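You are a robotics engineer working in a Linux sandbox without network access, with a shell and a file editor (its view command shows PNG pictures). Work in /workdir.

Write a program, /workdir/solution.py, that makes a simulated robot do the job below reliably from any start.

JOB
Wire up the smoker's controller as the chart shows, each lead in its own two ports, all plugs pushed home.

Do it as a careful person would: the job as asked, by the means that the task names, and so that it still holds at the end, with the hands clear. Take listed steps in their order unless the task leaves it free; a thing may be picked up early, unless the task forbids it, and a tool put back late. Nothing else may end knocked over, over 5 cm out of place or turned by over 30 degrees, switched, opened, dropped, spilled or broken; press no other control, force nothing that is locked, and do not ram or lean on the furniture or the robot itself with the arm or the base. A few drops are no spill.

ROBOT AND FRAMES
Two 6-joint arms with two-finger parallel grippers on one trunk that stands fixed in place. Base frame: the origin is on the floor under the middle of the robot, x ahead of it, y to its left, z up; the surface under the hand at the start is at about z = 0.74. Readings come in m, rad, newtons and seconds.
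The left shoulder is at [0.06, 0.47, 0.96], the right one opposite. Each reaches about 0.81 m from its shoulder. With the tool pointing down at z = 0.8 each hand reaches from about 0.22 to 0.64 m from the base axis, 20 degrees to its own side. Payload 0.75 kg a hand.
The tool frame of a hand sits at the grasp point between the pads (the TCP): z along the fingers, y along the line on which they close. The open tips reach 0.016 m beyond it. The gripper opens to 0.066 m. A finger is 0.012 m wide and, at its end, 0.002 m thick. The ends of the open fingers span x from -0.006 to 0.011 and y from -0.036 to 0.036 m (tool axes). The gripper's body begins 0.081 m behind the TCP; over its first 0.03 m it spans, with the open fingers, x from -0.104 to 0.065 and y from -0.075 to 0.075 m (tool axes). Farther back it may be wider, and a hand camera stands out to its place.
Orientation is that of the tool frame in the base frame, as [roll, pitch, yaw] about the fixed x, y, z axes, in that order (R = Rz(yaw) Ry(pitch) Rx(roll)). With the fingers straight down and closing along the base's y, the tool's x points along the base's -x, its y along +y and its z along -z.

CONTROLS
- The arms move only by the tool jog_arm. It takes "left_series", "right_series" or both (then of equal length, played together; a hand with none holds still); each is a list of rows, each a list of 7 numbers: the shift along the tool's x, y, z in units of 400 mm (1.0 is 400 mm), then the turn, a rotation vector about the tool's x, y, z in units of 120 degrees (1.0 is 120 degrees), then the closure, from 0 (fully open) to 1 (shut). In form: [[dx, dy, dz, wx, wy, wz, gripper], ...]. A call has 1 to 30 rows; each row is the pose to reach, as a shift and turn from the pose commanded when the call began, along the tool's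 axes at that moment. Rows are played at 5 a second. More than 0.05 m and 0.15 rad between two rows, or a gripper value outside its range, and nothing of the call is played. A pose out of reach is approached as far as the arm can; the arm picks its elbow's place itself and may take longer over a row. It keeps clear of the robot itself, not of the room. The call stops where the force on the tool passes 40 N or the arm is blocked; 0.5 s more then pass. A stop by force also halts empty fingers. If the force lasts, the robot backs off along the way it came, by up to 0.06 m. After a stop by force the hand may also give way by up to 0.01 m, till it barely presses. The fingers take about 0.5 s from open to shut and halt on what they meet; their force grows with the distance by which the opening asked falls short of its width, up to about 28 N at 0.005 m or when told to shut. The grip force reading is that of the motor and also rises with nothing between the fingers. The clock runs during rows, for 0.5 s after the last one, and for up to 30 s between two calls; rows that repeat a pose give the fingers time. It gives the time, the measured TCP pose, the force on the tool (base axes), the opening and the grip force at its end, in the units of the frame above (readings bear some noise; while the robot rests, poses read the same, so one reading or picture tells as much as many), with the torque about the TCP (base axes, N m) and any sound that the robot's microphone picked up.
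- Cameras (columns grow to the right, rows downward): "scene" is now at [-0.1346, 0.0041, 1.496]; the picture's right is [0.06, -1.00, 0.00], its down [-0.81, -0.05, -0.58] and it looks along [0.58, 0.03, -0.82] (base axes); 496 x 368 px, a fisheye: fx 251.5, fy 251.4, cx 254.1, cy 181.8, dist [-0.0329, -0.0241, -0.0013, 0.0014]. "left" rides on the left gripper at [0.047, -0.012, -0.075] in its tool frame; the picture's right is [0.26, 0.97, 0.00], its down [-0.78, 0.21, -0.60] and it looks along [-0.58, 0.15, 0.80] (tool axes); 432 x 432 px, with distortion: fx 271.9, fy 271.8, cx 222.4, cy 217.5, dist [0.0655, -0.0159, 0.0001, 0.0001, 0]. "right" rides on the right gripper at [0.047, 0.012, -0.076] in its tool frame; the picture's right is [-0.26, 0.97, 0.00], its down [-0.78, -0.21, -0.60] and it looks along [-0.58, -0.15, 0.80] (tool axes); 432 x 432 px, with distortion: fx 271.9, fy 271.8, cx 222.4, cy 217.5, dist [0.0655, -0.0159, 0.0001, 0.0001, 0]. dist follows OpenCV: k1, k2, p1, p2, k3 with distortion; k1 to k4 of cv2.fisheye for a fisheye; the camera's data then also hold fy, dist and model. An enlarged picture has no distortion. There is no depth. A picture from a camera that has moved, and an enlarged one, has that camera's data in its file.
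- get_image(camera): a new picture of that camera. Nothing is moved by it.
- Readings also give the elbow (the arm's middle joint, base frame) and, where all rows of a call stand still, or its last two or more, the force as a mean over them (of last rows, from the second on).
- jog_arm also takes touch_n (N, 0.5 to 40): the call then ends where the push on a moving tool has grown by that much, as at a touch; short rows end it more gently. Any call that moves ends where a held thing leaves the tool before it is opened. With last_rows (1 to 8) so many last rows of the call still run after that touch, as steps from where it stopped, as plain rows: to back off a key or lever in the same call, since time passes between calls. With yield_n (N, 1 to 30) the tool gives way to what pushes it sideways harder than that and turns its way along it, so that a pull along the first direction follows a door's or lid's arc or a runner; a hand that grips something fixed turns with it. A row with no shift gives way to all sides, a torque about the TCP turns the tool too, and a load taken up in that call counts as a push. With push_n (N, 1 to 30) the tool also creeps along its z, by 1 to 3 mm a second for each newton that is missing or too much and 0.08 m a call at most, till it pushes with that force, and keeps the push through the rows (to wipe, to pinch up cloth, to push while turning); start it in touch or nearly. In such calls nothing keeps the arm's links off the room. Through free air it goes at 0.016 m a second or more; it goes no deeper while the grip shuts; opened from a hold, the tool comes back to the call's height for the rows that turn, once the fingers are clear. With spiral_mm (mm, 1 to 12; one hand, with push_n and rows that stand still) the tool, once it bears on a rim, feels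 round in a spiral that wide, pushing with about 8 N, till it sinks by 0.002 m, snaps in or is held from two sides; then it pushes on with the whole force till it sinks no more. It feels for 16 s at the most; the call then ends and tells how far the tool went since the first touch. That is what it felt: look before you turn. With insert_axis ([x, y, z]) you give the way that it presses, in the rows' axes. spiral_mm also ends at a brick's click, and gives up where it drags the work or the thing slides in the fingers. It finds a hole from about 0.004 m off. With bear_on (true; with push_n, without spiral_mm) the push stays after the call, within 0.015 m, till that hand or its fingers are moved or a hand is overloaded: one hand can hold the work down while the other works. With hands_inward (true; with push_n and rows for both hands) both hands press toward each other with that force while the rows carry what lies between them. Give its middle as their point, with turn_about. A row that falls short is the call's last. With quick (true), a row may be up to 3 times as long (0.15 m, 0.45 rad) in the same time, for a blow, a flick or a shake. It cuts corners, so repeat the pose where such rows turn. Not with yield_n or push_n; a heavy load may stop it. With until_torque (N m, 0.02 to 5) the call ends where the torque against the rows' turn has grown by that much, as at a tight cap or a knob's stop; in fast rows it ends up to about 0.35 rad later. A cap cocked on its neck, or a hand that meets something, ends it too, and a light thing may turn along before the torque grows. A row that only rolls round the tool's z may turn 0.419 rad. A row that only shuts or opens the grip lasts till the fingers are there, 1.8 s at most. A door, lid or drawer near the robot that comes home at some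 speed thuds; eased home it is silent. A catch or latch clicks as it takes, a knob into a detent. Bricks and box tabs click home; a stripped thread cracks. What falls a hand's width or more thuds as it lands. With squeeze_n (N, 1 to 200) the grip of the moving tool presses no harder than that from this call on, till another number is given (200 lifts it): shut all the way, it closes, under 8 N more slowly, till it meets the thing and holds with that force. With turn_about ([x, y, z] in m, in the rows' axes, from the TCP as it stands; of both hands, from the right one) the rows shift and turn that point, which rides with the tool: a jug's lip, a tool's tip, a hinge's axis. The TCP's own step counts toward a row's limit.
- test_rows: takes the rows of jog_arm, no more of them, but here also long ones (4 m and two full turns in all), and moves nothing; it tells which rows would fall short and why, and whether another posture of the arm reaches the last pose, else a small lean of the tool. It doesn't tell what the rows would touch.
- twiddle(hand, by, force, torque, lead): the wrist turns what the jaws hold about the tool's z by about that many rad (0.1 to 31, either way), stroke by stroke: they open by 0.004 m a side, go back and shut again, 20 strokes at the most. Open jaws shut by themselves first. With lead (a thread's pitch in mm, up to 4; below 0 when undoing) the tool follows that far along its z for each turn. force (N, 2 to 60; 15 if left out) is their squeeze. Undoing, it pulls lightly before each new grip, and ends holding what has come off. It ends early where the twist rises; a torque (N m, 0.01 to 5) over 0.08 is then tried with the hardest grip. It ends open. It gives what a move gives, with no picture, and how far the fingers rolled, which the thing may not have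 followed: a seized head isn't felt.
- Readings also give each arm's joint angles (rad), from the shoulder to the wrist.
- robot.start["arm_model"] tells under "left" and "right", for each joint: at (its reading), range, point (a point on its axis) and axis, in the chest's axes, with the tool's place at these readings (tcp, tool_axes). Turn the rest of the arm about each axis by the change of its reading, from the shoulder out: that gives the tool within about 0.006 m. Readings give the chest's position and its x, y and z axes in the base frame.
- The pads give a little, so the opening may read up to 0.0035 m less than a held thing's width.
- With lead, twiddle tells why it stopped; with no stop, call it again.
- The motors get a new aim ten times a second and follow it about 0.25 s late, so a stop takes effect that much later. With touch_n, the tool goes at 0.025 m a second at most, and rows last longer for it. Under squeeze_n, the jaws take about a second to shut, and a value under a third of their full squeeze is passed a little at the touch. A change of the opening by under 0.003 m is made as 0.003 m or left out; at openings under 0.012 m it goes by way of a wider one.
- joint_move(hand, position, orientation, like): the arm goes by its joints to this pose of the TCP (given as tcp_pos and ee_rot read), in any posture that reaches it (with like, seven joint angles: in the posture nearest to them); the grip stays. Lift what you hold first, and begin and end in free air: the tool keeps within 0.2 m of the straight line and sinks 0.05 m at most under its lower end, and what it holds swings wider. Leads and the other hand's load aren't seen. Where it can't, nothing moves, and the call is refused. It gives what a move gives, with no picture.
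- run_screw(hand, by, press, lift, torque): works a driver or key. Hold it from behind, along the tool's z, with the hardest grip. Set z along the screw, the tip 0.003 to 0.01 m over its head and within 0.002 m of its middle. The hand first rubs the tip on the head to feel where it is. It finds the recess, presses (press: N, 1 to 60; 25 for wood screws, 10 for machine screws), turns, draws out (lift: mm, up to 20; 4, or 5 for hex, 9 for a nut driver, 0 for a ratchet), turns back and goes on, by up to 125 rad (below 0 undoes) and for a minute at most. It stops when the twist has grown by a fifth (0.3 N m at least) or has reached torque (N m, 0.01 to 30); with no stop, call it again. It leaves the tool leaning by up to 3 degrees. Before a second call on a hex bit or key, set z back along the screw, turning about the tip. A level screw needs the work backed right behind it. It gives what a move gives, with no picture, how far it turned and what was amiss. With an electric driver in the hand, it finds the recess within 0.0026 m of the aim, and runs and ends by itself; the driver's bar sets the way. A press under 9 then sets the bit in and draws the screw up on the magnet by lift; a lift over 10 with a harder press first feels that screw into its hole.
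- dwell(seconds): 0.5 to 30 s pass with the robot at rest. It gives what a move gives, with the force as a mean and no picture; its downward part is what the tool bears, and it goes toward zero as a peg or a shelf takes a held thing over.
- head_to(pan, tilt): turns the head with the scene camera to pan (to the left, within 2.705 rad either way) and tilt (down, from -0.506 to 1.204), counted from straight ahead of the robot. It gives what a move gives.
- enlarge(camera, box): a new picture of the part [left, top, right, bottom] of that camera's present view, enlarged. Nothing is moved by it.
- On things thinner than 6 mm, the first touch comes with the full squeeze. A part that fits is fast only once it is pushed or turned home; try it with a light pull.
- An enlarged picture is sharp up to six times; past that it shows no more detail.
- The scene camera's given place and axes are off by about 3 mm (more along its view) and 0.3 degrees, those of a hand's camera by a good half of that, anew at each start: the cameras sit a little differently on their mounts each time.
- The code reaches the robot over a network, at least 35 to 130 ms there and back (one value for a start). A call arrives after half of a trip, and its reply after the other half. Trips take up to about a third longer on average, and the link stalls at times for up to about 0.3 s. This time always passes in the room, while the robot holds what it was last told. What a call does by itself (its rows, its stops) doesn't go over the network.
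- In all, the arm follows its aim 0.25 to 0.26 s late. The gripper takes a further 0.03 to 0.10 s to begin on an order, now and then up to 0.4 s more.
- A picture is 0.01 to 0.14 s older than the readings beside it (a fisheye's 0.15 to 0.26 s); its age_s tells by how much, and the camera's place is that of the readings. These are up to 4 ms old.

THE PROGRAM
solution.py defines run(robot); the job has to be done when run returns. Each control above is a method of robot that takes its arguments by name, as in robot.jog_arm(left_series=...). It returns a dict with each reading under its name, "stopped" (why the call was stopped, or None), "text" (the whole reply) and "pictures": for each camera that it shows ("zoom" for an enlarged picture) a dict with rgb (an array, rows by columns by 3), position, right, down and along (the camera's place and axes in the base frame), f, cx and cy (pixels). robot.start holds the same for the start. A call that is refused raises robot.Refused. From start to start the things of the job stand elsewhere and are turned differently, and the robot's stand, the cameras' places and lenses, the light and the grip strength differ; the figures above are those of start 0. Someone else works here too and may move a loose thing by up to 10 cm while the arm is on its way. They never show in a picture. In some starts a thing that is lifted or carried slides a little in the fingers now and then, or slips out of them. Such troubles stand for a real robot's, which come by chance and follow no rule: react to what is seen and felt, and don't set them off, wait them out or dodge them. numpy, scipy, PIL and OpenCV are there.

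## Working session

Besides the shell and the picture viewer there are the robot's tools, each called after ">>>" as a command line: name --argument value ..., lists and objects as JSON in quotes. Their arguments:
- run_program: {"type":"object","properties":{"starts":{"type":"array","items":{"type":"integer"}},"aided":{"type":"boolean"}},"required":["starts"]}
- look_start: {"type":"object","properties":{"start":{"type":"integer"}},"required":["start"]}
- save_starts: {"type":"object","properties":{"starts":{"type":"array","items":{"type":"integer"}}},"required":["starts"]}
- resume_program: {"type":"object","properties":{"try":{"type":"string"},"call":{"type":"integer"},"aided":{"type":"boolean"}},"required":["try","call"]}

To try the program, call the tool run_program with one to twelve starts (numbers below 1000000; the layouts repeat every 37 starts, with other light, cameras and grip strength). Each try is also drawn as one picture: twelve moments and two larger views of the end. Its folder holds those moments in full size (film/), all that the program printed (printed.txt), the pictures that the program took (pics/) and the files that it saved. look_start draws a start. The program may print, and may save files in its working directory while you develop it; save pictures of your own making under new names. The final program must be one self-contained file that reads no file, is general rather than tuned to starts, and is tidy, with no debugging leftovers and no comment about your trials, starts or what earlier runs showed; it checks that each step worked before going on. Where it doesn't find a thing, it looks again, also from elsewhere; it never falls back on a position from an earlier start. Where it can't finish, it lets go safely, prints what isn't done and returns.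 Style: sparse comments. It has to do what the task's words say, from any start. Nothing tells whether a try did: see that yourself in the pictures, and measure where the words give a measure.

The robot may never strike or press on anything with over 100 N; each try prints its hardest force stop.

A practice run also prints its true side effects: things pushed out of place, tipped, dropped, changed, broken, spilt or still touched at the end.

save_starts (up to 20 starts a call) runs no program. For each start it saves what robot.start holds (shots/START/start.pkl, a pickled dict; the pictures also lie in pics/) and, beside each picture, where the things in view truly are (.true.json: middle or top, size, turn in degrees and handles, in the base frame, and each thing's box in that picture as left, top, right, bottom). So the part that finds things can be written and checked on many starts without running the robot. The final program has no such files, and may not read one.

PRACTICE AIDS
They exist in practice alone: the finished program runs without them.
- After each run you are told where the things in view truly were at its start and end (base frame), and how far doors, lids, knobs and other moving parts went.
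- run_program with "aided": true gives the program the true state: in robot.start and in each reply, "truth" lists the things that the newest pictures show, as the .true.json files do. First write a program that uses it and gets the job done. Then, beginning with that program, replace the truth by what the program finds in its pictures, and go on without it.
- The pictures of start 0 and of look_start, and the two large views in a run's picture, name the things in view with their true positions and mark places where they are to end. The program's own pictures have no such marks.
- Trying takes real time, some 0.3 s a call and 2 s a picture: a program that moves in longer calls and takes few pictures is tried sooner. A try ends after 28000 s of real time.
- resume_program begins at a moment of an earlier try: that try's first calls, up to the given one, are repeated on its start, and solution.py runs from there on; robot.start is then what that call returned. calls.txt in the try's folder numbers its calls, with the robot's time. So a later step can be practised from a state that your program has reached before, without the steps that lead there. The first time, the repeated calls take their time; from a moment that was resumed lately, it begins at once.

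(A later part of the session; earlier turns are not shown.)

```bash
cd /workdir; cat src/08_plan.py
```

```text
# Keeping clear of things

PINCH = np.array([0.002, 0.0, 0.0105])  # where the plug's axis passes between the pads, in tool axes
CART = np.array([[-1, -1, 0], [0.185, 1, 0.84]])
ARCHES = np.array([[-0.03, -0.33, 0], [0.1, 0.33, 0.91]])
FIXED = np.array([[[x0, y0, 0], [x1, y1, top]] for x0, x1, y0, y1, top in BOXES + [
    UNIT, BASE, (0.045, 0.11, 0.125, 0.345, 0.83), (0.045, 0.11, -0.345, -0.125, 0.83),
    (0.052, 0.095, -0.095, -0.05, 0.825), (0.14, 1, -0.5, 0.5, 1.1)]])


def block_points(x0, x1, y0, y1, z0, z1):
    ticks = [np.linspace(a, b, int((b - a) / 0.014) + 2) for a, b in ((x0, x1), (y0, y1), (z0, z1))]
    pts = np.stack(np.meshgrid(*ticks), -1).reshape(-1, 3)
    return pts[((pts == pts.min(0)) | (pts == pts.max(0))).any(1)]


def finger_points(width):
    tips, roots = finger_corners(width).reshape(2, 2, 4, 3).transpose(1, 0, 2, 3)
    tips, roots = (np.concatenate([a, (a[:, :2] + a[:, 2:]) / 2], 1) for a in (tips, roots))
    return np.concatenate([(tips + (roots - tips) * t).reshape(-1, 3) for t in np.linspace(0, 1.3, 13) ** 1.3 / 1.4])


def palm_points(hand):
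    y = -0.012 * SIDE[hand]
    return np.vstack([block_points(-0.025, 0.025, -0.075, 0.075, -0.11, -0.081),
                      block_points(0.034, 0.062, y - 0.016, y + 0.016, -0.11, -0.076),
                      block_points(-0.087, -0.05, -0.022, 0.022, -0.11, -0.081),
                      block_points(-0.104, -0.09, -0.022, 0.022, -0.12, -0.1),
                      block_points(-0.03, 0.03, -0.032, 0.032, -0.22, -0.12)])


PALM = {hand: palm_points(hand) for hand in SIDE}


def gap(pts, blocks):
    blocks = np.reshape(blocks, (-1, 1, 2, 3))
    return norm(np.maximum(np.maximum(blocks[:, :, 0] - pts, pts - blocks[:, :, 1]), 0), axis=2).min()


def gap_to_rod(pts, a, b):
    t = np.clip((pts - a) @ (b - a) / ((b - a) @ (b - a)), 0, 1)
    return norm(pts - a - t[:, None] * (b - a), axis=1).min()


def leaning(azimuth, tilt, camera_up):
    """A tool that points down and, by the tilt, toward the azimuth."""
    z = heading(azimuth) * np.sin(tilt) - UP * np.cos(tilt)
    x = heading(azimuth) * np.cos(tilt) + UP * np.sin(tilt)
    return frame(z, x if camera_up else -x, np.zeros(3))


def placed(T, point, at):
    """The same turn of the tool, with one of its points at a given place."""
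    return pose(T[:3, :3], at - T[:3, :3] @ point)


def grip_pose(plug, tilt, yaw=0.0, flip=1):
    """The fingers lean over the cable and point toward the pin; flipped, the other way round."""
    axis = flip * rz(yaw) @ plug.axis
    down = unit(axis * axis[2] - UP)
    return placed(frame(axis * np.sin(tilt) + down * np.cos(tilt), axis, np.zeros(3)), PINCH, plug.centre - plug.axis * 0.002)


def gripped(colour, tilt, flip=1):
    axis = flip * np.array([np.cos(tilt), 0, np.sin(tilt)])
    return Plug(colour, PINCH + axis * 0.002, axis)


def upright(held, azimuth, face):
    """The tool pose that stands the held plug, pin down, with its face at a given place."""
    R = frame(-UP, heading(azimuth), np.zeros(3)) @ inv(frame(held.axis, UP, np.zeros(3)))
    return placed(R, held.face, face)


class Room:
    def __init__(self, board):
        self.board, self.seated = board, {}

    def clearance(self, hand, T, width):
        """The gaps of the hand's body and of its fingers to the fixed things and seated plugs."""
        gaps = []
        for pts in (apply(T, PALM[hand]), apply(T, finger_points(width))):
            local = self.board.local(pts)
            plugs = [gap_to_rod(local, PORTS[i], PORTS[i] + UP * (BODY - 0.003)) - RADIUS for i in self.seated]
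            gaps.append(min(gap(local, FIXED), gap(pts, CART), *plugs))
        return min(gaps[0], apply(T, PALM[hand])[:, 2].min() - TABLE), gaps[1]

    def margin(self, arm, q, width, arches=False):
        T = arm.tool(q)
        least = min(*self.clearance(arm.hand, T, width), T[2, 3] - TABLE - 0.016)
        if arches and self.seated:
            least = min(least, gap(self.board.local(apply(T, np.vstack([PALM[arm.hand], finger_points(width)]))), ARCHES))
        return least

    def passable(self, arm, path, width, least, arches=False):
        least = min(least, *(0.8 * self.margin(arm, q, width, arches) for q in (path[0], path[-1])))
        return all(self.margin(arm, qa + (qb - qa) * t, width, arches) >= least for qa, qb in zip(path, path[1:])
                   for t in np.linspace(0, 1, int(np.abs(qb - qa).max() / 0.1) + 2)[1:])

    def travel(self, arm, goal, least=0.02):
        """Move by the joints, over the top of things where the direct way is too close."""
        for arches in (True, False):
            for lift in (0, 0.15, 0.3, 0.5, 0.7):
                back = np.array([0, lift, 0, 0, 0, 0])
                path = [arm.q, arm.q - back, goal - back, goal] if lift else [arm.q, goal]
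                if self.passable(arm, path, arm.width, least, arches) and (not arches or self.passable(arm, path, arm.width, least)):
                    return arm.follow(path[1:])
        raise Trouble(f'the {arm.hand} arm finds no free way')


# Choosing what to do next

TILTS = rad([40, 32, 24])
YAWS = rad([0, 15, -15, 30, -30, 45, -45])
AZIMUTHS = rad(np.arange(-60, 61, 10))
LAYS = np.pi + rad(np.arange(-70, 71, 10))
SPRING = 0.213  # how far from its port a lead lets its free plug lie
RELEASE = 0.024
NEVER = 50.0

Grip = namedtuple('Grip', 'cost arm plug tilt yaw flip opening')
Move = namedtuple('Move', 'cost grip port azimuth lay')


def ramp(value, fine, bad):
    return max(0.0, (value - fine) / (bad - fine)) ** 2


def cheapest(options):
    return min((option for option in options if option and option.cost < NEVER), key=lambda option: option.cost, default=None)


def price(option):
    return option.cost if option else NEVER


def strain(arm, T):
    q = arm.solve(T, 0.07)
    if q is None or q[2] < 0.6:
        return NEVER
    return ramp(q[2], 1.0, 0.65) + ramp(q[4], 0.42, 0.22) + ramp(np.minimum(q - Q_LOW, Q_HIGH - q).min(), 0.3, 0.1)


class Planner:
    """Weighs the ways to take a plug and to seat it, for the room as it is now."""

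    def __init__(self, job):
        self.job, self.room, self.arms, self.ports = job, job.room, list(job.arms.values()), job.board.ports
        self.known = {}

    def crowding(self, arm, T, width, spare=0.0):
        body, fingers = self.room.clearance(arm.hand, T, width)
        if body - spare < 0.004 or fingers < 0.0002:
            return NEVER
        return ramp(body - spare, 0.02, 0.008) + ramp(fingers, 0.006, 0.002)

    def clutter(self, plug, yaw, opening, reach):
        """How much the other leads lie in the way of the fingertips."""
        pts = np.vstack([pts for colour, pts in self.job.strands.items() if colour != plug.colour] + [np.ones(3) * 9])
        ahead, aside = ((pts - plug.centre) @ rz(bearing(plug.axis) + yaw))[:, :2].T
        off = np.hypot(np.maximum(np.abs(ahead + 0.003) - 0.009, 0), np.maximum(np.abs(aside) - opening / 2 - 0.003, 0))
        return ramp(off.min(), reach, 0)

    def grip(self, arm, plug, tilt, flip=1, foreseen=False, spare=0.004):
        best = Grip(NEVER, arm, plug, tilt, 0.0, flip, 0.0)
        for yaw in YAWS[:5] if foreseen else YAWS:
            T = grip_pose(plug, tilt, yaw, flip)
            base = (yaw / rad(24)) ** 2 + self.job.setbacks(arm, plug, tilt, yaw)
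            if base < best.cost:
                base += strain(arm, T) + strain(arm, shifted(T, UP * 0.08))
            for room, risk in ((0.0095, 0), (0.004, 0.6))[:1 if foreseen else 2]:
                opening = 2 * (RADIUS / np.cos(yaw) + 0.005 * abs(np.tan(yaw)) + room)
                if base + risk < best.cost:
                    clutter = 2 * self.clutter(plug, yaw, opening, 0.03) if foreseen else 3 * self.clutter(plug, yaw, opening, 0.007)
                    cost = base + risk + clutter + self.crowding(arm, T, opening, spare)
                    best = min(best, Grip(cost, arm, plug, tilt, yaw, flip, opening), key=price)
        return best

    def stance(self, arm, held, port, azimuth):
        T = upright(held, azimuth, self.ports[port])
        cost = strain(arm, T) + strain(arm, shifted(T, [-0.03, 0, 0.05])) + 0.5 * azimuth ** 2
        return cost + self.crowding(arm, T, RELEASE) if cost < NEVER else NEVER

    def stances(self, arm, tilt, port):
        key = arm.hand, tilt, port
            costs = [self.stance(arm, gripped(None, tilt), port, azimuth) for azimuth in AZIMUTHS]
            self.known[key] = np.array(costs) + ramp(tilt, rad(40), rad(24))

    def second(self, plug, port, foreseen=False):
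        """The best way to bring the free plug of a lead that has one end in."""
        moves = []
        for arm, tilt in product(self.arms, TILTS):
            costs = self.stances(arm, tilt, port)
            if costs.min() < price(cheapest(moves)):
                grip = self.grip(arm, plug, tilt, 1, foreseen)
                moves.append(Move(grip.cost + costs.min(), grip, port, AZIMUTHS[costs.argmin()], None))
        return cheapest(moves)

    def laid_out(self, colour, port, lay, reach=SPRING):
        return Plug(colour, (self.ports[port] + heading(lay) * reach) * [1, 1, 0] + UP * LYING, heading(lay))

    def outlook(self, colour, port, other):
        """The cost of the second end, for each direction in which the free plug may be laid."""
        if (colour, port) not in self.known:
            costs = [min(price(self.second(self.laid_out(colour, port, lay), other, True)), 14) for lay in LAYS]
            costs = np.convolve(np.pad(costs, 1, constant_values=14), [0.25, 0.5, 0.25], 'valid')
            self.known[colour, port] = costs + [ramp(abs(lay - np.pi), rad(40), rad(60)) for lay in LAYS]
        return self.known[colour, port]

    def first(self, grip):
        """The best port for this grip, and the way to lay the lead's other end."""
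        colour, moves = grip.plug.colour, []
        apart = np.abs(wrap(LAYS[None, :] - AZIMUTHS[:, None] - np.pi))
        draped = np.where(apart < rad(25), NEVER, np.clip((rad(60) - apart) / rad(22), 0, None) ** 2)
        for port, other in (self.job.wiring[colour], self.job.wiring[colour][::-1]):
            stances = self.stances(grip.arm, grip.tilt, port)
            if grip.cost + stances.min() < NEVER:
                costs = stances[:, None] + draped + self.outlook(colour, port, other) + self.job.refusals(grip.arm, port)
                i, j = np.unravel_index(costs.argmin(), costs.shape)
                moves.append(Move(grip.cost + costs[i, j], grip, port, AZIMUTHS[i], LAYS[j]))
        return cheapest(moves)

    def fresh(self, arm, colour):
        """The cost of a lead that lies well for this arm."""
        return price(cheapest(self.first(Grip(0, arm, gripped(colour, tilt), tilt, 0, 1, 0)) for tilt in TILTS))

    def good_places(self, colour):
        """Ways for a plug of this lead to lie, each with the cost of what is left to do from there."""
        if colour not in self.known:
            places, front, ports = [], self.ports[0, 0], self.job.open_ports(colour)
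            if len(ports) == 1:
                port = sum(self.job.wiring[colour]) - ports[0]
                tried = [plug for plug in self.job.shifts if plug.colour == colour]
                for lay, cost in zip(LAYS, self.outlook(colour, port, ports[0])):
                    plug = self.laid_out(colour, port, lay, SPRING + 0.012 + 0.008 * min(len(tried), 2))
                    places.append((cost + sum(plug.axis @ other.axis > 0.96 for other in tried), plug))
            for taker in self.arms if len(ports) == 2 else ():
                cost = self.fresh(taker, colour)
                for x, y, turn in product((0.11, 0.15, 0.19), np.arange(-0.3, 0.31, 0.05), rad([70, 90, 110, -70, -90, -110])):
                    plug = Plug(colour, [front - x, y, LYING], heading(turn))
                    tail = plug.centre - plug.axis * 0.33
                    if cost < NEVER and abs(tail[0] - front + 0.15) < 0.06 and abs(tail[1]) < 0.45:
                        places.append((cost + strain(taker, grip_pose(plug, TILTS[0])) + 3 * self.clutter(plug, 0, 0.034, 0.025), plug))
            self.known[colour] = sorted(places, key=lambda place: place[0])
        return self.known[colour]

    def resting_place(self, arm, held, flip):
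        """Where this arm should lay the held plug; gives the cost and the tool's pose."""
        best = NEVER, None
        for cost, plug in self.good_places(held.colour):
            T = placed(grip_pose(plug, np.arcsin(flip * held.axis[2]), 0, flip), held.centre, plug.centre)
            if cost < best[0]:
                cost += strain(arm, T) + strain(arm, shifted(T, UP * 0.05))
            if cost < best[0]:
                best = min(best, (cost + self.crowding(arm, T, 0.03, 0.004), T), key=lambda place: place[0])
        return best

    def shift(self, plug):
        """The best way to lay a plug anew, with whatever grip it allows."""
        moves = []
        for arm, tilt, flip in product(self.arms, rad([20, 0, 40, -20, -35]), (1, -1)):
            grip = self.grip(arm, plug, tilt, flip)
            extra = 3 + ramp(tilt, 0, rad(-35)) + 0.3 * (flip < 0)
            if grip.cost + extra < price(cheapest(moves)):
                cost = self.resting_place(arm, gripped(plug.colour, tilt, flip), flip)[0]
                moves.append(Move(grip.cost + extra + cost, grip, None, None, None))
        return cheapest(moves)

    def next_step(self, plugs, ports):
        """The best move with one of these plugs of a lead, whose open ports are given."""
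        if len(ports) == 1:
            moves = [self.second(plug, ports[0]) for plug in plugs]
        else:
            moves = [self.first(self.grip(arm, plug, tilt)) for arm, plug, tilt in product(self.arms, plugs, TILTS)]
        if price(cheapest(moves)) > 3.3:
            moves += [self.shift(plug) for plug in plugs]
        return cheapest(moves)

    def retake(self, port, anew):
        """The best way to take a seated plug, to push it in again or to lay its lead anew."""
        colour, moves = self.room.seated.pop(port), []
        for arm, tilt in product(self.arms, TILTS):
            costs = self.stances(arm, tilt, port)
            grip = Grip(costs.min(), arm, Plug(colour, self.ports[port] + UP * BODY / 2, -UP), tilt, AZIMUTHS[costs.argmin()], 1, RELEASE)
            moves.append(self.first(grip) if anew else Move(grip.cost, grip, port, grip.yaw, None))
        self.room.seated[port] = colour
        return cheapest(moves)
```

```bash
cd /workdir; sed -n 1,290p src/09_job.py
```

```text
# The job

VIEWS = ((15, 38, True, 0.22), (55, 30, True, 0.2), (-15, 35, True, 0.21), (-40, 8, False, 0.2),
         (-30, 28, False, 0.19), (10, 15, False, 0.19), (-85, 35, True, 0.205))
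AHEAD = 0.028  # a plug comes down this far in front of its port

class Job:
    def __init__(self, robot):
        self.robot = robot
        self.arms = {hand: Arm(robot, hand) for hand in SIDE}
        self.board = self.room = self.wiring = None
        self.loose, self.strands, self.covered, self.urgency = {}, {}, {}, {}
        self.failures, self.shifts, self.trail, self.doubted = [], [], [], set()

    def park(self, arm):
        goal = arm.solve(placed(leaning(0, 0, False), np.zeros(3), [0.3, 0.54 * SIDE[arm.hand], 1.04]))
        if np.abs(goal - arm.q).max() > 0.1:
            self.room.travel(arm, goal) if self.room else arm.follow([goal])

    def scene(self, pts=None, pad=0):
        if pts is None:
            view = self.wide = View(self.robot.get_image(camera='scene')['pictures']['scene'])
            self.white = white_point(view.rgb)
        else:
            view = View(self.robot.enlarge(camera='scene', box=self.wide.box(pts, pad))['pictures']['zoom'])
        view.white = self.white
        if self.board:
            view.T = view.given @ self.board.camera_error
        return view

    def turn_head(self, pan, tilt):
        self.robot.head_to(pan=pan, tilt=tilt)
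        self.robot.dwell(seconds=0.5)
        return self.scene()

    def find_board(self):
        for arm in self.arms.values():
            self.park(arm)
        for pan, tilt in ((0, 0.85), (0.15, 0.75), (-0.15, 0.95), (0, 0.65)):
            fit, T = spot_board(self.turn_head(pan, tilt))
            if fit > 0.5:
                try:
                    self.board = Board(T, [self.scene(apply(T, [0.03, y, BOX_TOP]), 44) for y in (0.235, 0, -0.235)])
                except Trouble:
                    continue
                self.wide.T = self.wide.given @ self.board.camera_error
                self.room = Room(self.board)
                return
        raise Trouble('the board was not found')

    def read_wiring(self):
        for pan, tilt in ((0, 0.85), (0, 0.5), (-0.4, 0.65), (0.4, 0.65)):
            self.turn_head(pan, tilt)
            for y in (0, -0.25, 0.25):
                wide = self.scene(apply(self.board.T, [[0.25, y - 0.33, 0.87], [0.25, y + 0.33, 0.87]]))
                rows = stripes(wide, self.board)
                if len(rows) >= 3:
                    ends = np.array([uv for _, uv in rows])
                    ends += (ends[:, 1:] - ends[:, :1]) * [[-0.25], [0.75]]
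                    self.wiring = read_chart(self.scene(wide.eye + wide.rays(ends), 8), self.board)
                if self.wiring:
                    for box, port in self.wiring.values():
                        self.board.pins[port] = self.board.pins[box]
                    return self.turn_head(0, 0.85)
        raise Trouble('the chart could not be read')

    def viewpoint(self, arm, azimuth, tilt, camera_up, distance):
        side = SIDE[arm.hand]
        eye = inv(arm.T) @ arm.camera(arm.q)
        point = apply(eye, unit(arm.lens.sights(arm.lens.size * [0.52, 0.3])) * distance)
        for y in np.arange(0.1, 0.3, 0.02):
            target = apply(self.board.T, [0.02, y * side, BOX_TOP])
            T = placed(leaning(rad(azimuth) * side, rad(tilt), camera_up), point, target)
            q = arm.solve(T, 0.15)
            if q is not None and q[2] > 0.6 and min(self.room.clearance(arm.hand, T, SPAN)) > (0.03 if arm.sightings else 0.05):
                return q
        return None

    def calibrate(self, arm):
        for spec in VIEWS:
            q = self.viewpoint(arm, *spec)
            if q is None:
                continue
            self.room.travel(arm, q, 0.03 if len(arm.sightings) > 1 else 0.05)
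            arm.play([], hold=1)
            view = arm.look()
            if len(arm.sightings) < 2:
                rough_place(view, self.board)
            covariance = locate(view, self.board, (0.02, 0.08), (0.016, 0.006, 0.002), 0.7)
            if covariance is not None:
                arm.learn(view, covariance)
        if len(arm.sightings) < 4:
            raise Trouble(f'the {arm.hand} camera does not find the board')
        say(arm.hand, len(arm.sightings), np.round(np.degrees(arm.fix[:6]), 2), np.round(arm.fix[6:] * 1000, 1))
        self.park(arm)

    def rested(self, view, plug):
        """Raise a plug along the line of sight to whatever it lies on."""
        for block in [UNIT, *BOXES, BASE]:
            centre = view.eye + (plug.centre - view.eye) * (block[4] + RADIUS - view.eye[2]) / (plug.centre[2] - view.eye[2])
            if within(self.board.local(centre), block):
                return Plug(plug.colour, centre, plug.axis, plug.fit - 0.1)
        return plug

    def survey(self):
        """Find the loose plugs and the cables on the table."""
        front = self.board.T[0, 3]
        views = [self.scene([[front - 0.26, y, LYING], [front + 0.1, y, LYING], [front - 0.1, y - 0.21, LYING],
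                             [front - 0.1, y + 0.21, LYING]], 2) for y in self.board.T[1, 3] + np.array([0.4, 0, -0.4])]
        cells = grid(0.2, front + 0.13, -0.85, 0.85, 0.001, LYING)
        local = self.board.local(cells)
        img = mosaic(views, cells)[0] / self.white
        img[within(local, (0.075, 1, -0.39, 0.39))] = 0
        masks = {colour: lead_mask(img, colour) for colour in COLOURS}
        for colour, mask in masks.items():
            standing = [views[1].on_plane(views[1].project(self.board.ports[i] + UP * BODY / 2), LYING)
                        for i in self.wiring[colour] if i in self.room.seated]
            self.loose[colour] = [self.rested(views[1], p) for p in spot_plugs(mask, cells, colour)
                                  if len(standing) < 2 and all(norm(p.centre - s) > 0.025 for s in standing)][:3]
            self.strands[colour] = cells[(mask > 0.5) & ~within(local, (-0.03, 1, -0.36, 0.36))][::3]
            self.covered[colour] = crossings_under(masks, colour)
        say('survey', *[f'{c[:3]}{self.covered[c]}:' + ','.join(f'{p.centre[0]:.3f}/{p.centre[1]:.3f}/{np.degrees(bearing(p.axis)):.0f}/{p.fit:.2f}' for p in self.loose[c]) for c in COLOURS if self.loose[c]])

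    def sight(self, arm, plug, spread):
        """The plug as the hand's camera sees it, if it still is within the spread of where it was."""
        view = arm.look(plug.centre + spread * np.array([[1, 0, 0], [-1, 0, 0], [0, 1, 0], [0, -1, 0]]), 6)
        found = []
        for z in np.unique(np.maximum(plug.centre[2] + np.array([-0.02, 0, 0.02, 0.04]), min(plug.centre[2], LYING))):
            middle = view.on_plane(view.project(plug.centre), z)
            cells = grid(-spread, spread, -spread, spread, 0.001, 0) + middle
            img = view.sample(cells, blur(view.rgb, 0.0004 * view.f / norm(middle - view.eye)))[0] / view.white
            found += spot_plugs(lead_mask(img, plug.colour), cells, plug.colour)
        if not found:
            raise Trouble(f'the {plug.colour} plug is not where it was seen')
        guess = max(found, key=lambda p: p.fit - 3 * norm((p.centre - plug.centre)[:2]) + 0.1 * p.axis @ plug.axis)

        def resting(p):
            off = np.array([(p.centre[2] - LYING) / 0.001, p.axis[2] / 0.03])
            return np.sign(off) * np.sqrt(np.log1p(off ** 2))

        seen = fit_plug(view, guess, resting)
        say(' sight', len(found), guess.fit, seen.fit, seen.centre, seen.axis)
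        if seen.fit < 0.4:
            raise Trouble(f'the {plug.colour} plug is not in plain view')
        return Plug(plug.colour, seen.centre, seen.axis, 1.0)

    def in_hand(self, arm, held):
        """The held plug, in tool axes, as the hand's camera sees it now."""
        if arm.width < 0.004:
            raise Trouble(f'the {held.colour} plug has slipped out')
        view = arm.look(held.moved(arm.T).rims(), 26)
        tool, fits = arm.tool(view.q), []

        def pinched(p):
            p = p.moved(inv(tool))
            return np.r_[(p.centre - held.centre) / 0.005, (p.axis - held.axis) / [0.15, 0.05, 0.15]]

        for slide, turn in ((0, 0), (0.005, 0), (-0.005, 0), (0, 0.3), (0, -0.3), (0.01, 0), (-0.01, 0)):
            guess = Plug(held.colour, held.centre + held.axis * slide, ry(turn) @ held.axis)
            fits.append(fit_plug(view, guess.moved(tool), pinched).moved(inv(tool)))
            if fits[-1].fit > 0.5 and norm(fits[-1].centre - guess.centre) < 0.002:
                break
        seen = max(fits, key=lambda p: p.fit)
        say(' in hand', len(fits), seen.fit, seen.centre * 1000, np.degrees(np.arcsin(seen.axis[1:])), arm.width)
        if seen.fit < 0.25:
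            raise Trouble(f'the {held.colour} plug is not seen in the fingers')
        return seen

    def carry(self, arm, path, step=0.03):
        self.trail += [arm.q] + list(path[:-1])
        arm.follow(path, step)

    def grasp(self, grip):
        arm, plug, planner = grip.arm, grip.plug, Planner(self)
        self.room.travel(arm, arm.reach(shifted(grip_pose(plug, grip.tilt, grip.yaw, grip.flip), UP * 0.08)))
        arm.fingers(0.04)
        for spread, height in ((0.06, 0.03), (0.036, 0.011), (0.03, 0)):
            plug = self.sight(arm, plug, spread)
            if height > 0.02:
                grip = planner.grip(arm, plug, grip.tilt, grip.flip, spare=0.001)
                if grip.cost >= NEVER:
                    raise Trouble(f'the {plug.colour} plug cannot be taken that way')
                arm.closure = 1 - grip.opening / SPAN
            goal = grip_pose(plug, grip.tilt, grip.yaw, grip.flip)
            if planner.crowding(arm, shifted(goal, UP * 0.002), grip.opening - 0.003, -0.002) >= NEVER:
                raise Trouble(f'the {plug.colour} plug has moved')
            if not height:
                arm.settle(shifted(goal, UP * 0.01), 0.002, 2)
            arm.line(shifted(goal, UP * height), 0.02 if height else 0.005)
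        arm.settle(goal, 0.0015, 1)
        say(' down', np.degrees([grip.tilt, grip.yaw]), grip.opening, twist(goal, arm.T)[:3] * 1000, arm.reply[arm.hand + '_force'])
        self.pinch(arm, plug.colour, grip.opening)
        inward = np.clip(self.board.T[0, 3] - 0.15 - plug.centre[0], -0.015, 0.015)
        self.carry(arm, arm.straight(shifted(arm.T, [inward, 0, 0.05])), 0.02)
        return self.in_hand(arm, gripped(plug.colour, grip.tilt, grip.flip))

    def pinch(self, arm, colour, opening):
        arm.fingers(0, 4)
        if not 0.0115 < arm.width < 0.0155:
            arm.fingers(opening)
            raise Trouble(f'the fingers did not shut on the {colour} plug alone')

    def unplug(self, grip):
        """Take a seated plug and draw it out."""
        arm, azimuth, held = grip.arm, grip.yaw, gripped(grip.plug.colour, grip.tilt)
        port = int(norm(self.board.ports - grip.plug.face, axis=1).argmin())
        plug, T = grip.plug, upright(held, azimuth, grip.plug.face)
        self.room.travel(arm, arm.reach(shifted(T, -T[:3, 2] * 0.06)), 0.012)
        arm.fingers(RELEASE + 0.004)
        for back in (0.035, 0.018, 0):
            plug = self.standing(arm, plug)
            goal = shifted(upright(held, azimuth, plug.face), -T[:3, 2] * back)
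            arm.line(goal, 0.01)
        arm.settle(goal, 0.0015, 1)
        self.pinch(arm, plug.colour, RELEASE)
        start = arm.T
        for force in (8, 14, 20, 26):
            arm.press(shifted(start, UP * 0.014), held.centre, UP * force)
            say(' pull', force, twist(start, arm.T)[:3] * 1000, arm.reply[arm.hand + '_force'], arm.width, arm.heard)
            if arm.T[2, 3] > start[2, 3] + 0.014:
                break
        arm.line(shifted(start, UP * 0.03), free=False)
        held = self.in_hand(arm, held)
        del self.room.seated[port]
        self.doubted.discard(port)
        arm.line(shifted(start, [-AHEAD, 0, 0.042]))
        return held

    def standing(self, arm, plug):
        """A seated plug as the hand's camera sees it."""
        view = arm.look(plug.rims(), 30)
        u, v = view.T[:3, 0], view.T[:3, 1]

        def erect(p):
            return np.r_[(p.centre - plug.centre) / 0.008, p.axis[:2] / 0.03]

        fits = [fit_plug(view, Plug(plug.colour, plug.centre + d * 0.005, -UP), erect) for d in (0 * u, u, -u, v, -v)]
        seen = max(fits, key=lambda p: p.fit)
        say(' stands', seen.fit, (seen.face - plug.face) * 1000)
        if seen.fit < 0.3:
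            raise Trouble(f'the {plug.colour} plug is not seen in its port')
        return seen

    def hover(self, arm, held, port, azimuth):
        """The joints that hold the plug in front of its port, at the azimuth that suits the actual grip."""
        planner = Planner(self)
        cost, azimuth = min((planner.stance(arm, held, port, az) + 6 * (az - azimuth) ** 2, az) for az in AZIMUTHS)
        if cost >= NEVER:
            raise Trouble(f'the {held.colour} plug sits badly in the fingers')
        return arm.reach(upright(held, azimuth, self.board.ports[port] + [-AHEAD, 0, 0.042])), azimuth

    def hoist(self, arm, held):
        """Where to raise a plug so that its lead leaves the table."""
        plug = held.moved(arm.T)
        top = plug.centre - plug.axis * 0.05
        return np.array([np.clip(top[0], 0.3, self.board.T[0, 3] - 0.12), top[1], TABLE + 0.34])

    def lay_over(self, arm, held, port, azimuth, lay):
        """Lift the lead clear, then lower it so that its free plug comes to lie out from the port."""
        goal, azimuth = self.hover(arm, held, port, azimuth)
        base, out = self.board.ports[port] * [1, 1, 0] + UP * TABLE, heading(lay)
        standing = upright(held, azimuth, np.zeros(3))
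        side = np.sign(standing[:3, 1] @ out)

        def raised(toward, lean, swing, reach):
            turned = pose(rotm(np.cross(UP, toward) * rad(lean)) @ rz(rad(swing)), np.zeros(3)) @ standing
            return arm.solve(placed(turned, held.centre, base + out * reach + UP * 0.32))

        def hangs_free(path):
            down = np.array([-arm.tool(q)[2, :3] for q in path])
            behind, aside = down @ np.cross(held.axis, [0, -1, 0]), down[:, 1] * side
            return not np.any((behind > 0.12) & (aside < 0.3 * behind))

        for reach, swing, via, lean in product((0.17, 0.13, 0.09), (0, 20, -20, 40, -40), (None, 45, 0), (30, 20, 45)):
            high = first = raised(out, lean, swing, reach)
            if via is not None:
                first = raised(unit(heading(azimuth) + standing[:3, 1] * side * np.tan(rad(via))), lean, swing, reach)
            if high is None or first is None:
                continue
            path = arm.sweep(arm.q, held.centre, [(self.hoist(arm, held), 0.5)], first)
            path += [] if via is None else arm.sweep(first, held.centre, [], high)
            descent = arm.sweep(high, held.centre, [(base + out * 0.9 * reach + UP * 0.24, 0.1), (base + out * 0.55 * reach + UP * 0.16, 0.7)], goal)
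            if hangs_free(path + descent) and self.room.passable(arm, [arm.q] + path + descent, arm.width, 0.008):
                say(' lay', via, lean, swing, reach, len(path), len(descent))
                self.carry(arm, path)
                self.carry(arm, descent, 0.018)
                return azimuth
        raise Trouble(f'no way was found to carry the {held.colour} lead')
```

```bash
cd /workdir; sed -n 290,528p src/09_job.py; cat dev/main.py dev/rec.py dev/build.sh dev/sum.sh dev/pick.py dev/load.py dev/virt.py
```

```text
    def bring_over(self, arm, held, port, azimuth):
        """Carry a plug whose other end is in, within the length of its lead."""
        goal, azimuth = self.hover(arm, held, port, azimuth)
        anchor = self.board.ports[sum(self.wiring[held.colour]) - port] + UP * BODY / 2
        longest = max(norm(held.moved(arm.tool(goal)).centre - anchor), 0.25)

        def tethered(point):
            return anchor + (point - anchor) * min(1, longest / norm(point - anchor))

        here = held.moved(arm.T).centre
        near = tethered(self.board.ports[port] + UP * 0.06 - heading(azimuth / 2) * 0.07)
        for height, share in ((0.13, 0.5), (0.16, 0.5), (0.13, 0.2), (0.16, 0.85), (0.2, 0.3), (0.2, 0.7)):
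            turning = tethered((0.8 * here + 0.2 * near) * [1, 1, 0] + UP * (TABLE + height))
            path = arm.sweep(arm.q, held.centre, [(turning, share), (near, 1)], goal)
            if (max(norm(held.moved(arm.tool(q)).centre - anchor) for q in path) < longest + 0.008
                    and self.room.passable(arm, [arm.q] + path, arm.width, 0.008)):
                say(' bring', height, share, len(path))
                self.carry(arm, path, 0.022)
                return azimuth
        raise Trouble(f'no way was found to carry the {held.colour} plug')

    def set_down(self, arm, held, flip):
        """Lay a plug where it can be taken well; a loose lead is lifted clear on the way."""
        cost, T = Planner(self).resting_place(arm, held, flip)
        if cost >= NEVER:
            raise Trouble(f'no place was found for the {held.colour} plug')
        plug, here = held.moved(T), held.moved(arm.T).centre
        if len(self.open_ports(held.colour)) == 2:
            routes = [[(self.hoist(arm, held), 0.6), (plug.centre - plug.axis * 0.17 + UP * 0.32, 1),
                       (plug.centre - plug.axis * 0.07 + UP * 0.16, 1)]]
        else:
            middle = (here + plug.centre) * [0.5, 0.5, 0] + UP * max(here[2], LYING + 0.05)
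            routes = [[(middle + UP * lift, share)] for lift in (0, 0.04, 0.08) for share in (0.5, 0.1, 0.9)]
        for route in routes:
            path = arm.sweep(arm.q, held.centre, route, arm.reach(shifted(T, UP * 0.04)))
            if self.room.passable(arm, [arm.q] + path, arm.width, 0.008):
                say(' set down', cost, plug.centre, plug.axis)
                self.carry(arm, path, 0.022)
                arm.line(shifted(T, UP * 0.001), 0.01)
                arm.fingers(0.03)
                return self.shifts.append(plug)
        raise Trouble(f'no way was found to move the {held.colour} plug')

    def see_mouth(self, arm, port, mouth, reach):
        """The port's place as this arm, in its present posture, has to aim at it; None if it is hidden."""
        view = arm.look(mouth + (reach + 0.006) * np.array([[1, 0, 0], [-1, 0, 0], [0, 1, 0], [0, -1, 0]]), 12)
        radius = (0.00259 if self.board.pins[port] > 0.012 else 0.0036) * (0.986 if port >= 6 else 1.015)
        fit, seen = find_ring(view, mouth, radius, port >= 6, reach)
        say(' ring', fit, (seen - self.board.ports[port]) * 1000)
        return seen if fit > 0.55 and norm(seen - mouth) < 1.5 * reach else None

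    def push(self, arm, held, azimuth, mouth, pin):
        """Push ever harder while the pin sinks; tells whether the plug snapped home, and the pin's depth."""
        heard, spot = '', mouth
        for force, needed in ((7, 0.001), (11, 0.003), (15, 0.004), (19, 0.005), (24, 0)):
            proud = held.moved(arm.T).face[2] - mouth[2]
            arm.press(upright(held, azimuth, spot + UP * max(proud - 0.002, 0)), held.centre, -UP * force)
            heard += arm.heard
            face = held.moved(arm.T).face
            depth = pin + mouth[2] - face[2]
            say('  push', force, (face - mouth) * 1000, arm.reply[arm.hand + '_force'], arm.heard)
            if 'snap' in heard or not needed < depth < pin + 0.004:
                break
            spot = face * [1, 1, 0] + UP * mouth[2]
        arm.relax()
        return 'snap' in heard + arm.heard, depth

    def enter(self, arm, held, port, azimuth):
        """Come in low, under other leads, and dab the pin on the likeliest spots till it goes in."""
        pin, mouth = self.board.pins[port], self.board.ports[port]
        for aside in (0, 0.015, -0.015):
            if aside:
                arm.line(upright(held, azimuth, mouth + [-AHEAD, aside, 0.036]))
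            if (seen := self.see_mouth(arm, port, mouth, 0.012)) is not None:
                mouth = seen
                break
        arm.line(upright(held, azimuth, mouth + [-AHEAD, 0, pin + 0.006]))
        spots = grid(-0.005, 0.005, -0.005, 0.005, 0.0005, 0)
        odds = 1 / (1 + (norm(spots, axis=2) / 0.0015) ** 2) ** 2

        def tip():
            plug = held.moved(arm.T)
            return plug.face + plug.axis * pin - mouth

        for dab in range(12):
            aim = spots.reshape(-1, 3)[blur(odds, 2).argmax()]
            arm.line(upright(held, azimuth, mouth + aim + UP * (pin + 0.007)), 0.012)
            if dab % 2 == 0:
                seen, held = self.see_mouth(arm, port, mouth, 0.008), self.in_hand(arm, held)
                mouth = mouth if seen is None else seen
            above = upright(held, azimuth, mouth + aim + UP * (pin + 0.003))
            arm.line(above)
            if norm((tip() - aim)[:2]) > 0.0012:
                arm.line(above)
            arm.line(shifted(above, -UP * 0.006), 0.003, free=False)
            say(' dab', aim[:2] * 1000, tip() * 1000)
            if norm((tip() - aim)[:2]) < 0.003 or tip()[2] < -0.002:
                snapped, depth = self.push(arm, held, azimuth, mouth + aim, pin)
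                if depth > 0.004 and not snapped:
                    held = self.in_hand(arm, held)
                if snapped or tip()[2] < -0.004:
                    return held, mouth, snapped
            odds *= 1 - 0.8 * np.exp(-(norm((spots - tip())[..., :2], axis=2) / 0.0014) ** 4)
            arm.line(shifted(arm.T, UP * (0.006 - min(tip()[2], 0))), free=False)
        raise Trouble(f'the {held.colour} plug does not enter its port')

    def insert(self, arm, held, port, azimuth):
        held = self.in_hand(arm, held)
        goal, azimuth = self.hover(arm, held, port, azimuth)
        if np.abs(goal - arm.q).max() > 0.1:
            self.carry(arm, arm.sweep(arm.q, held.centre, [], goal), 0.015)
        self.trail.append(arm.q)
        held, mouth, snapped = self.enter(arm, held, port, azimuth)
        self.trail, self.room.seated[port] = [], held.colour
        self.doubted.add(port)
        plug = held.moved(arm.T)
        arm.fingers(RELEASE)
        plug = self.standing(arm, plug)
        if not snapped and plug.face[2] - mouth[2] > 0.001:
            by_shoulder = Plug(held.colour, PINCH + held.axis * (BODY / 2 + 0.007), held.axis)
            arm.settle(upright(by_shoulder, azimuth, plug.face))
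            arm.fingers(0, 4)
            snapped = self.push(arm, by_shoulder, azimuth, plug.face * [1, 1, 0] + UP * mouth[2], self.board.pins[port])[0]
            arm.fingers(RELEASE)
            plug = self.standing(arm, plug)
        say(' seated', snapped, (plug.face - mouth) * 1000, plug.axis)
        if plug.face[2] - mouth[2] < (0.0022 if snapped else 0.001):
            self.doubted.discard(port)

    def withdraw(self, arm):
        """Put back whatever is still held, by the way it came, and take the hand out of the way."""
        trail, self.trail = self.trail, []
        if trail and arm.closure > 0.9 and arm.width > 0.004:
            arm.follow(trail[:0:-1] + [arm.reach(shifted(arm.tool(trail[0]), UP * 0.003))], 0.022)
        if arm.closure > 0.9:
            arm.fingers(RELEASE)
        back = -arm.T[:3, 2]
        for way in (back * 0.07, UP * 0.06, back * 0.03):
            q = arm.solve(shifted(arm.T, way))
            if arm.T[2, 3] < 0.9 and q is not None and self.room.passable(arm, [arm.q, q], arm.width, 0.004):
                arm.line(shifted(arm.T, way), 0.015)
                break
        self.park(arm)

    def setbacks(self, arm, plug, tilt, yaw):
        """What doubt about this plug, and earlier failures with it, add to the cost of a grip."""
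        cost = 2 * ramp(plug.fit, 0.8, 0.55) if plug.fit else 0
        for grip in (move.grip for move in self.failures):
            if grip.plug.colour == plug.colour and norm(grip.plug.centre - plug.centre) < 0.012:
                cost += 1 + 2 * (grip.arm is arm and grip.tilt == tilt) + (grip.arm is arm and grip.yaw == yaw)
        return cost

    def refusals(self, arm, port):
        return sum(move.grip.arm is arm and move.port == port for move in self.failures)

    def rank(self):
        """How much harder each lead would get by waiting till all others are in."""
        for colour in self.wiring:
            costs = []
            for others in ({}, {i: c for c in self.wiring if c != colour for i in self.wiring[c]}):
                self.room.seated = others
                planner = Planner(self)
                costs.append(min(planner.fresh(arm, colour) for arm in self.arms.values()))
            self.urgency[colour] = min(costs[1] - costs[0], 8)
        self.room.seated = {}

    def open_ports(self, colour):
        return [i for i in self.wiring[colour] if i not in self.room.seated]

    def choose(self):
        planner, moves = Planner(self), []
        for port in self.doubted:
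            if move := Planner(self).retake(port, len(self.open_ports(self.room.seated[port])) == 1):
                return move
        for colour, plugs in self.loose.items():
            ports = self.open_ports(colour)
            move = planner.next_step(plugs, ports) if ports else None
            if len(ports) == 1:
                if price(move) > 12:
                    move = Planner(self).retake(sum(self.wiring[colour]) - ports[0], True) or move
                moves.append(move and move._replace(cost=move.cost - 9))
            elif move:
                moves.append(move._replace(cost=move.cost + 2.5 * min(self.covered[colour], 2) - self.urgency[colour]))
        say('options', *[f'{m.grip.plug.colour[:3]}:{m.cost:.1f}' for m in moves if m])
        return cheapest(moves)

    def perform(self, move):
        arm, seated = move.grip.arm, move.grip.plug.axis[2] < -0.99
        say('MOVE', self.robot.n, arm.hand, move.grip.plug.colour, move.grip.plug.centre[:2], 'port', move.port, np.degrees([move.grip.tilt, move.grip.yaw, move.azimuth or 0, (move.lay or np.pi) - np.pi]), move.grip.flip, 'UNPLUG' * int(seated))
        held = self.unplug(move.grip) if seated else self.grasp(move.grip)
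        if move.port is None:
            self.set_down(arm, held, move.grip.flip)
        elif move.lay is not None:
            self.insert(arm, held, move.port, self.lay_over(arm, held, move.port, move.azimuth, move.lay))
        else:
            self.insert(arm, held, move.port, move.azimuth if seated else self.bring_over(arm, held, move.port, move.azimuth))

    def inspect(self):
        """Look whether the seated plugs still stand in their ports, and how deep."""
        for y in (0.235, 0, -0.235):
            ports = [i for i in self.room.seated if abs(PORTS[i, 1] - y) < 0.12]
            view = self.scene(apply(self.board.T, [0, y, BOX_TOP + 0.02]), 40) if ports else None
            for i in ports:
                place = self.board.ports[i] + UP * BODY / 2

                def in_port(p):
                    return np.r_[(p.centre - place) / [0.0001, 0.001, 0.01], p.axis[:2] / 0.02]

                seen = max((fit_plug(view, Plug(self.room.seated[i], place + UP * z, -UP), in_port, (0.002, 0.001, 0.0005))
                            for z in (0, 0.004, 0.008)), key=lambda p: p.fit)
                self.heights = getattr(self, 'heights', {}); self.heights[i] = f'{i}:{seen.fit:.2f}/{(seen.centre[2] - place[2]) * 1000:.1f}'
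        say('inspect', *getattr(self, 'heights', {}).values())

    def wire(self):
        for _ in range(36):
            mark(self)
            self.inspect()
            self.survey()
            if len(self.room.seated) == len(PORTS) and not self.doubted:
                return
            move = self.choose()
            if move is None:
                raise Trouble('no loose plug can be taken')
            try:
                self.perform(move)
            except Trouble as trouble:
                print(f'Trying again: {trouble}.')
                self.failures.append(move)
            self.withdraw(move.grip.arm)
        raise Trouble('too many tries failed')

    def prepare(self):
        self.find_board()
        self.read_wiring()
        for arm in self.arms.values():
            self.calibrate(arm)
        self.rank()
        say(self.board.T[:2, 3], self.wiring, self.board.pins[:6], np.array(list(self.urgency.values())))

RESUME = None
def run(robot):
    rec = Rec(robot)
    try:
        if RESUME:
            rec.n0 = RESUME[1]
            job = restore(f'/workdir/runs/{RESUME[0]}/state_{RESUME[1]}.pkl', rec)
        else:
            job = Job(rec)
            job.prepare()
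        job.wire()
        print('DONE')
    except Trouble as t:
        print('GAVE UP', t)
    finally:
        rec.save()
        print('\n' * 2100)

# ---- dev only: recording and replay
import pickle as _pk, os as _os
class Rec:
    n0 = 0
    def __init__(s, robot, replay=None, upto=0):
        s.robot, s.Refused, s.log, s.queue = robot, getattr(robot, 'Refused', Exception), [], []
        if replay:
            old = _pk.load(open(replay, 'rb'))
            s.log.append(old[0]); s.start = s.unpack(old[0][2]); s.queue = old[1:1 + upto]
        else:
            s.start = robot.start; s.log.append(('start', {}, s.pack(robot.start)))
    def pack(s, r):
        r = dict(r); r['pictures'] = {k: dict(p, rgb=cv2.imencode('.png', p['rgb'])[1]) for k, p in r.get('pictures', {}).items()}; return r
    def unpack(s, r):
        r = dict(r); r['pictures'] = {k: dict(p, rgb=cv2.imdecode(p['rgb'], 1)) for k, p in r['pictures'].items()}; return r
    def __getattr__(s, name):
        def call(**k):
            if s.queue:
                e = s.queue.pop(0); assert e[0] == name, ('replay mismatch', len(s.log), e[0], name)
                s.log.append(e); return s.unpack(e[2])
            if s.robot is None: raise SystemExit('end of replay')
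            r = getattr(s.robot, name)(**k); s.log.append((name, k, s.pack(r))); return r
        return call
    @property
    def n(s): return len(s.log) - 1 + s.n0
    def save(s): _pk.dump(s.log, open('log.pkl', 'wb'))
def say(*a):
    print(*[np.array2string(np.asarray(x, float), precision=4 if np.abs(x).max() < 2 else 1, suppress_small=True, max_line_width=200).replace('  ', ' ') if isinstance(x, (np.ndarray, list, float, np.floating)) else x for x in a], flush=True)
_MINE = ('Job', 'Arm', 'Board', 'Room', 'View', 'Plug', 'Grip', 'Move')
class _Save(_pk.Pickler):
    def persistent_id(s, o):
        if isinstance(o, Rec): return 'ROBOT'
        if isinstance(o, type) and o.__name__ in _MINE: return o.__name__
def mark(job):
    if not isinstance(job.robot, Rec) or job.robot.robot is None: return
    n = max(i for i, e in enumerate(job.robot.log) if e[0] in ('jog_arm', 'dwell', 'head_to', 'start')) + job.robot.n0
    sheets = job.board.sheets; job.board.sheets = {z: np.uint8(np.round(v)) for z, v in sheets.items()}
    with open(f'state_{n}.pkl', 'wb') as f: _Save(f).dump(job)
    job.board.sheets = sheets; print('MARK', n, 't', round(job.robot.log[n - job.robot.n0][2].get('time', 0)), flush=True)
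def restore(path, robot):
    class _Load(_pk.Unpickler):
        def persistent_load(s, k): return robot if k == 'ROBOT' else globals()[k]
    job = _Load(open(path, 'rb')).load(); job.board.sheets = {z: np.float32(v) for z, v in job.board.sheets.items()}
    return job
#!/bin/bash
cd /workdir; cat src/0*.py dev/rec.py "$@" > solution.py; python3 -m py_compile solution.py && echo built
#!/bin/bash
# short account of runs
for d in /workdir/runs/$1_start${2:-*}; do echo "== $(basename $d)"; python3 - $d <<'P'
import sys,re
out=''
for l in open(sys.argv[1]+'/printed.txt'):
    l=l.rstrip(); w=l.split()
    if not w: continue
    if w[0]=='MOVE':
        m=re.match(r'MOVE (\d+) (\w)\w+ (\w\w\w)\w* \[(.*?)\] port (\w+) \[(.*?)\] (\S+) ?(\w*)',l)
        xy=[float(x) for x in m[4].split()]; a=[round(float(x)) for x in m[6].split()]
        out+=f'\n{m[1]} {m[2]} {m[3]} {xy[0]:.2f},{xy[1]:.2f} p{m[5]} {a} {"flip" if m[7]=="-1" else ""}{m[8]}'.replace(', ',' ')
    elif w[0]=='dab': out+='.'
    elif w[0]=='ring' and float(w[1])<0.55: out+='?'
    elif w[0]=='lay': out+=' L'+w[4]
    elif w[0]=='seated': out+=' '+w[1][0]+'%.1f'%float(l.split('[')[1].split(']')[0].split()[2])
    elif w[0] in('Trying','GAVE','DONE','Traceback') or 'Error' in w[0]: out+=' !'+l.replace('Trying again: the ','')[:70]
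    elif w[0]=='inspect': last=l
print(out.strip())
P
done
"""pick.py cols size run:idx,idx run:idx ... (idx may be 'bN' = last hand picture before call N)"""
import sys,pickle,glob,cv2,numpy as np
sys.path.insert(0,'/workdir/dev'); from mont import mont
ims,lab=[],[]
for a in sys.argv[3:]:
    run,sel=a.split(':'); r,s=run.split('_'); L=pickle.load(open(f'/workdir/runs/{r}_start{s}/log.pkl','rb'))
    for t in sel.split(','):
        if t[0]=='b': idx=[max(i for i in range(1,min(int(t[1:]),len(L))) if L[i][2]['pictures'] and L[i][1]['camera']!='scene')]
        elif t[0]=='s': idx=[i for i in range(1,min(int(t[1:-1])+1,len(L))) if L[i][2]['pictures'] and L[i][1]['camera']=='scene'][-3:]; idx=[idx['lmr'.index(t[-1])]]
        elif '-' in t: x,y=map(int,t.split('-')); idx=[i for i in range(x,min(y+1,len(L))) if L[i][2]['pictures'] and L[i][1]['camera']!='scene']
        else: idx=[int(t)]
        for i in idx: ims.append((255*(cv2.imdecode(list(L[i][2]['pictures'].values())[0]['rgb'],1)[...,::-1]/255.)**0.8).astype(np.uint8)); lab.append(f'{s}:{i}')
mont(ims,int(sys.argv[1]),int(sys.argv[2]),labels=lab); print(len(ims))
import sys, pickle, glob, time; sys.path.insert(0,'/workdir/dev')
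from mont import mont
for _f in sorted(glob.glob('/workdir/src/0*.py')): exec(compile(open(_f).read(),_f,'exec'))
np.set_printoptions(precision=4,suppress=True,linewidth=170)
exec(open('/workdir/dev/rec.py').read())
def record(run): return pickle.load(open(glob.glob(f'/workdir/runs/{run}')[0]+'/log.pkl','rb'))
class Feed:
    "serves the recorded reply number i to whatever is asked"
    def __init__(s,L): s.L=L; s.start=Rec.unpack(s,L[0][2]); s.i=0
    def __getattr__(s,n): return lambda **k: Rec.unpack(s,s.L[s.i][2])
def hand_view(job,i):
    L=job.robot.L; arm=job.arms[L[i][1]['camera']]
    j=max(k for k in range(i) if 'left_tcp_pos' in L[k][2]); arm.read(L[j][2]); job.robot.i=i
    return arm.look() if L[i][0]=='get_image' else arm.look(np.array([[0,0,0.]]))
def replay_board(run):
    L=record(run); rec=Rec(None,glob.glob(f'/workdir/runs/{run}')[0]+'/log.pkl',10**6); job=Job(rec); job.find_board()
    job.robot=Feed(L)
    for a in job.arms.values(): a.robot=job.robot
    return job,L
def old_board(s):
    L=record(f'011_start{s}'); wide=View(L[0]['pic']); white=white_point(wide.rgb)
    V=[View(e['pic']) for e in L]
    b=Board(spot_board(wide)[1],V[1:4])
    for v in V: v.white=white; v.T=v.given@b.camera_error
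    return b,V,L
"""planner and paths only: perception and contact are stubbed"""
exec(open('/workdir/dev/load.py').read())
import os
WIR={'orange': [1, 6], 'red': [0, 7], 'yellow': [3, 8], 'purple': [2, 9], 'blue': [5, 10], 'green': [4, 11]}
if not os.path.exists('/workdir/dev/layouts.pkl'):
    out=[]
    for s in range(12):
        job,L=replay_board('013_start0'); b,V,_=old_board(s); job.board=b; job.room=Room(b); job.wiring=WIR; job.white=V[0].white
        it=iter([V[0],V[5],V[6]]); job.scene=lambda *a: next(it); job.survey(); print(s,b.pins[:6])
        out.append((b.T,{c:[(p.centre,p.axis,p.fit) for p in v] for c,v in job.loose.items()},job.strands,job.covered))
    pickle.dump(out,open('/workdir/dev/layouts.pkl','wb'))
import copy
BASE,L=replay_board('013_start0'); BASE.robot=None
for a in BASE.arms.values(): a.robot=None
quiet=len(sys.argv)>2
_say=say
def say(*a):
    if a[0] in(' lay',' bring',' set down') or (not quiet and a[0]!='MOVE'): print(' ',*a[:(2 if a[0]==' set down' else 6)],end='')
def mark(j): pass
def follow(s,path,step=0.04,free=True,hold=0): s.q=np.array(path[-1])
Arm.follow=follow; Arm.play=lambda s,*a,**k: None
def fingers(s,w,rows=3): s.closure=1-w/SPAN; s.width=max(w,0.0137)
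Arm.fingers=fingers
rng=np.random.default_rng(0)
class V(Job):
    def survey(s): pass
    def inspect(s): pass
    def sight(s,arm,plug,spread): return Plug(plug.colour,plug.centre,plug.axis,1)
    def in_hand(s,arm,held): return held
    def insert(s,arm,held,port,az): arm.line(upright(held,az,s.board.ports[port])); s.trail=[]; arm.fingers(RELEASE); s.room.seated[port]=held.colour
    def perform(s,m):
        c=m.grip.plug.colour
        print(f"\n{c:6s} {m.grip.arm.hand[0]} cost {m.cost:.1f} grip {m.grip.cost:.1f} port {m.port}",np.round(np.degrees([m.grip.tilt,m.grip.yaw,m.azimuth or 0,(m.lay or np.pi)-np.pi])),m.grip.flip,end='')
        s.robot.n=0; Job.perform(s,m); s.strands[c]=np.zeros((0,3)); s.covered={k:0 for k in s.covered}
        if m.port is None: s.loose[c]=[gripped(c,m.grip.tilt,m.grip.flip).moved(m.grip.arm.T)]
        elif m.lay is not None: s.loose[c]=[Plug(c,(s.board.ports[m.port]+heading(m.lay+rng.normal()*0.2)*rng.uniform(.11,.22))*[1,1,0]+UP*LYING,heading(m.lay+rng.normal()*0.4),1)]
for k,(T,loose,strands,covered) in enumerate(pickle.load(open('/workdir/dev/layouts.pkl','rb'))):
    if str(k) not in sys.argv[1].split(',') and sys.argv[1]!='all': continue
    job=copy.deepcopy(BASE); job.robot=Feed(L); job.__class__=V; job.board.T=T; job.wiring=WIR; t0=time.time()
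    job.rank(); job.loose={c:[Plug(c,*p) for p in v] for c,v in loose.items()}; job.strands=strands; job.covered=covered
    print('\n== layout',k,T[:2,3],end='')
    try: job.wire()
    except Trouble as t: print('\nGAVE UP',t)
    print(f' {time.time()-t0:.0f}s',end='')
```

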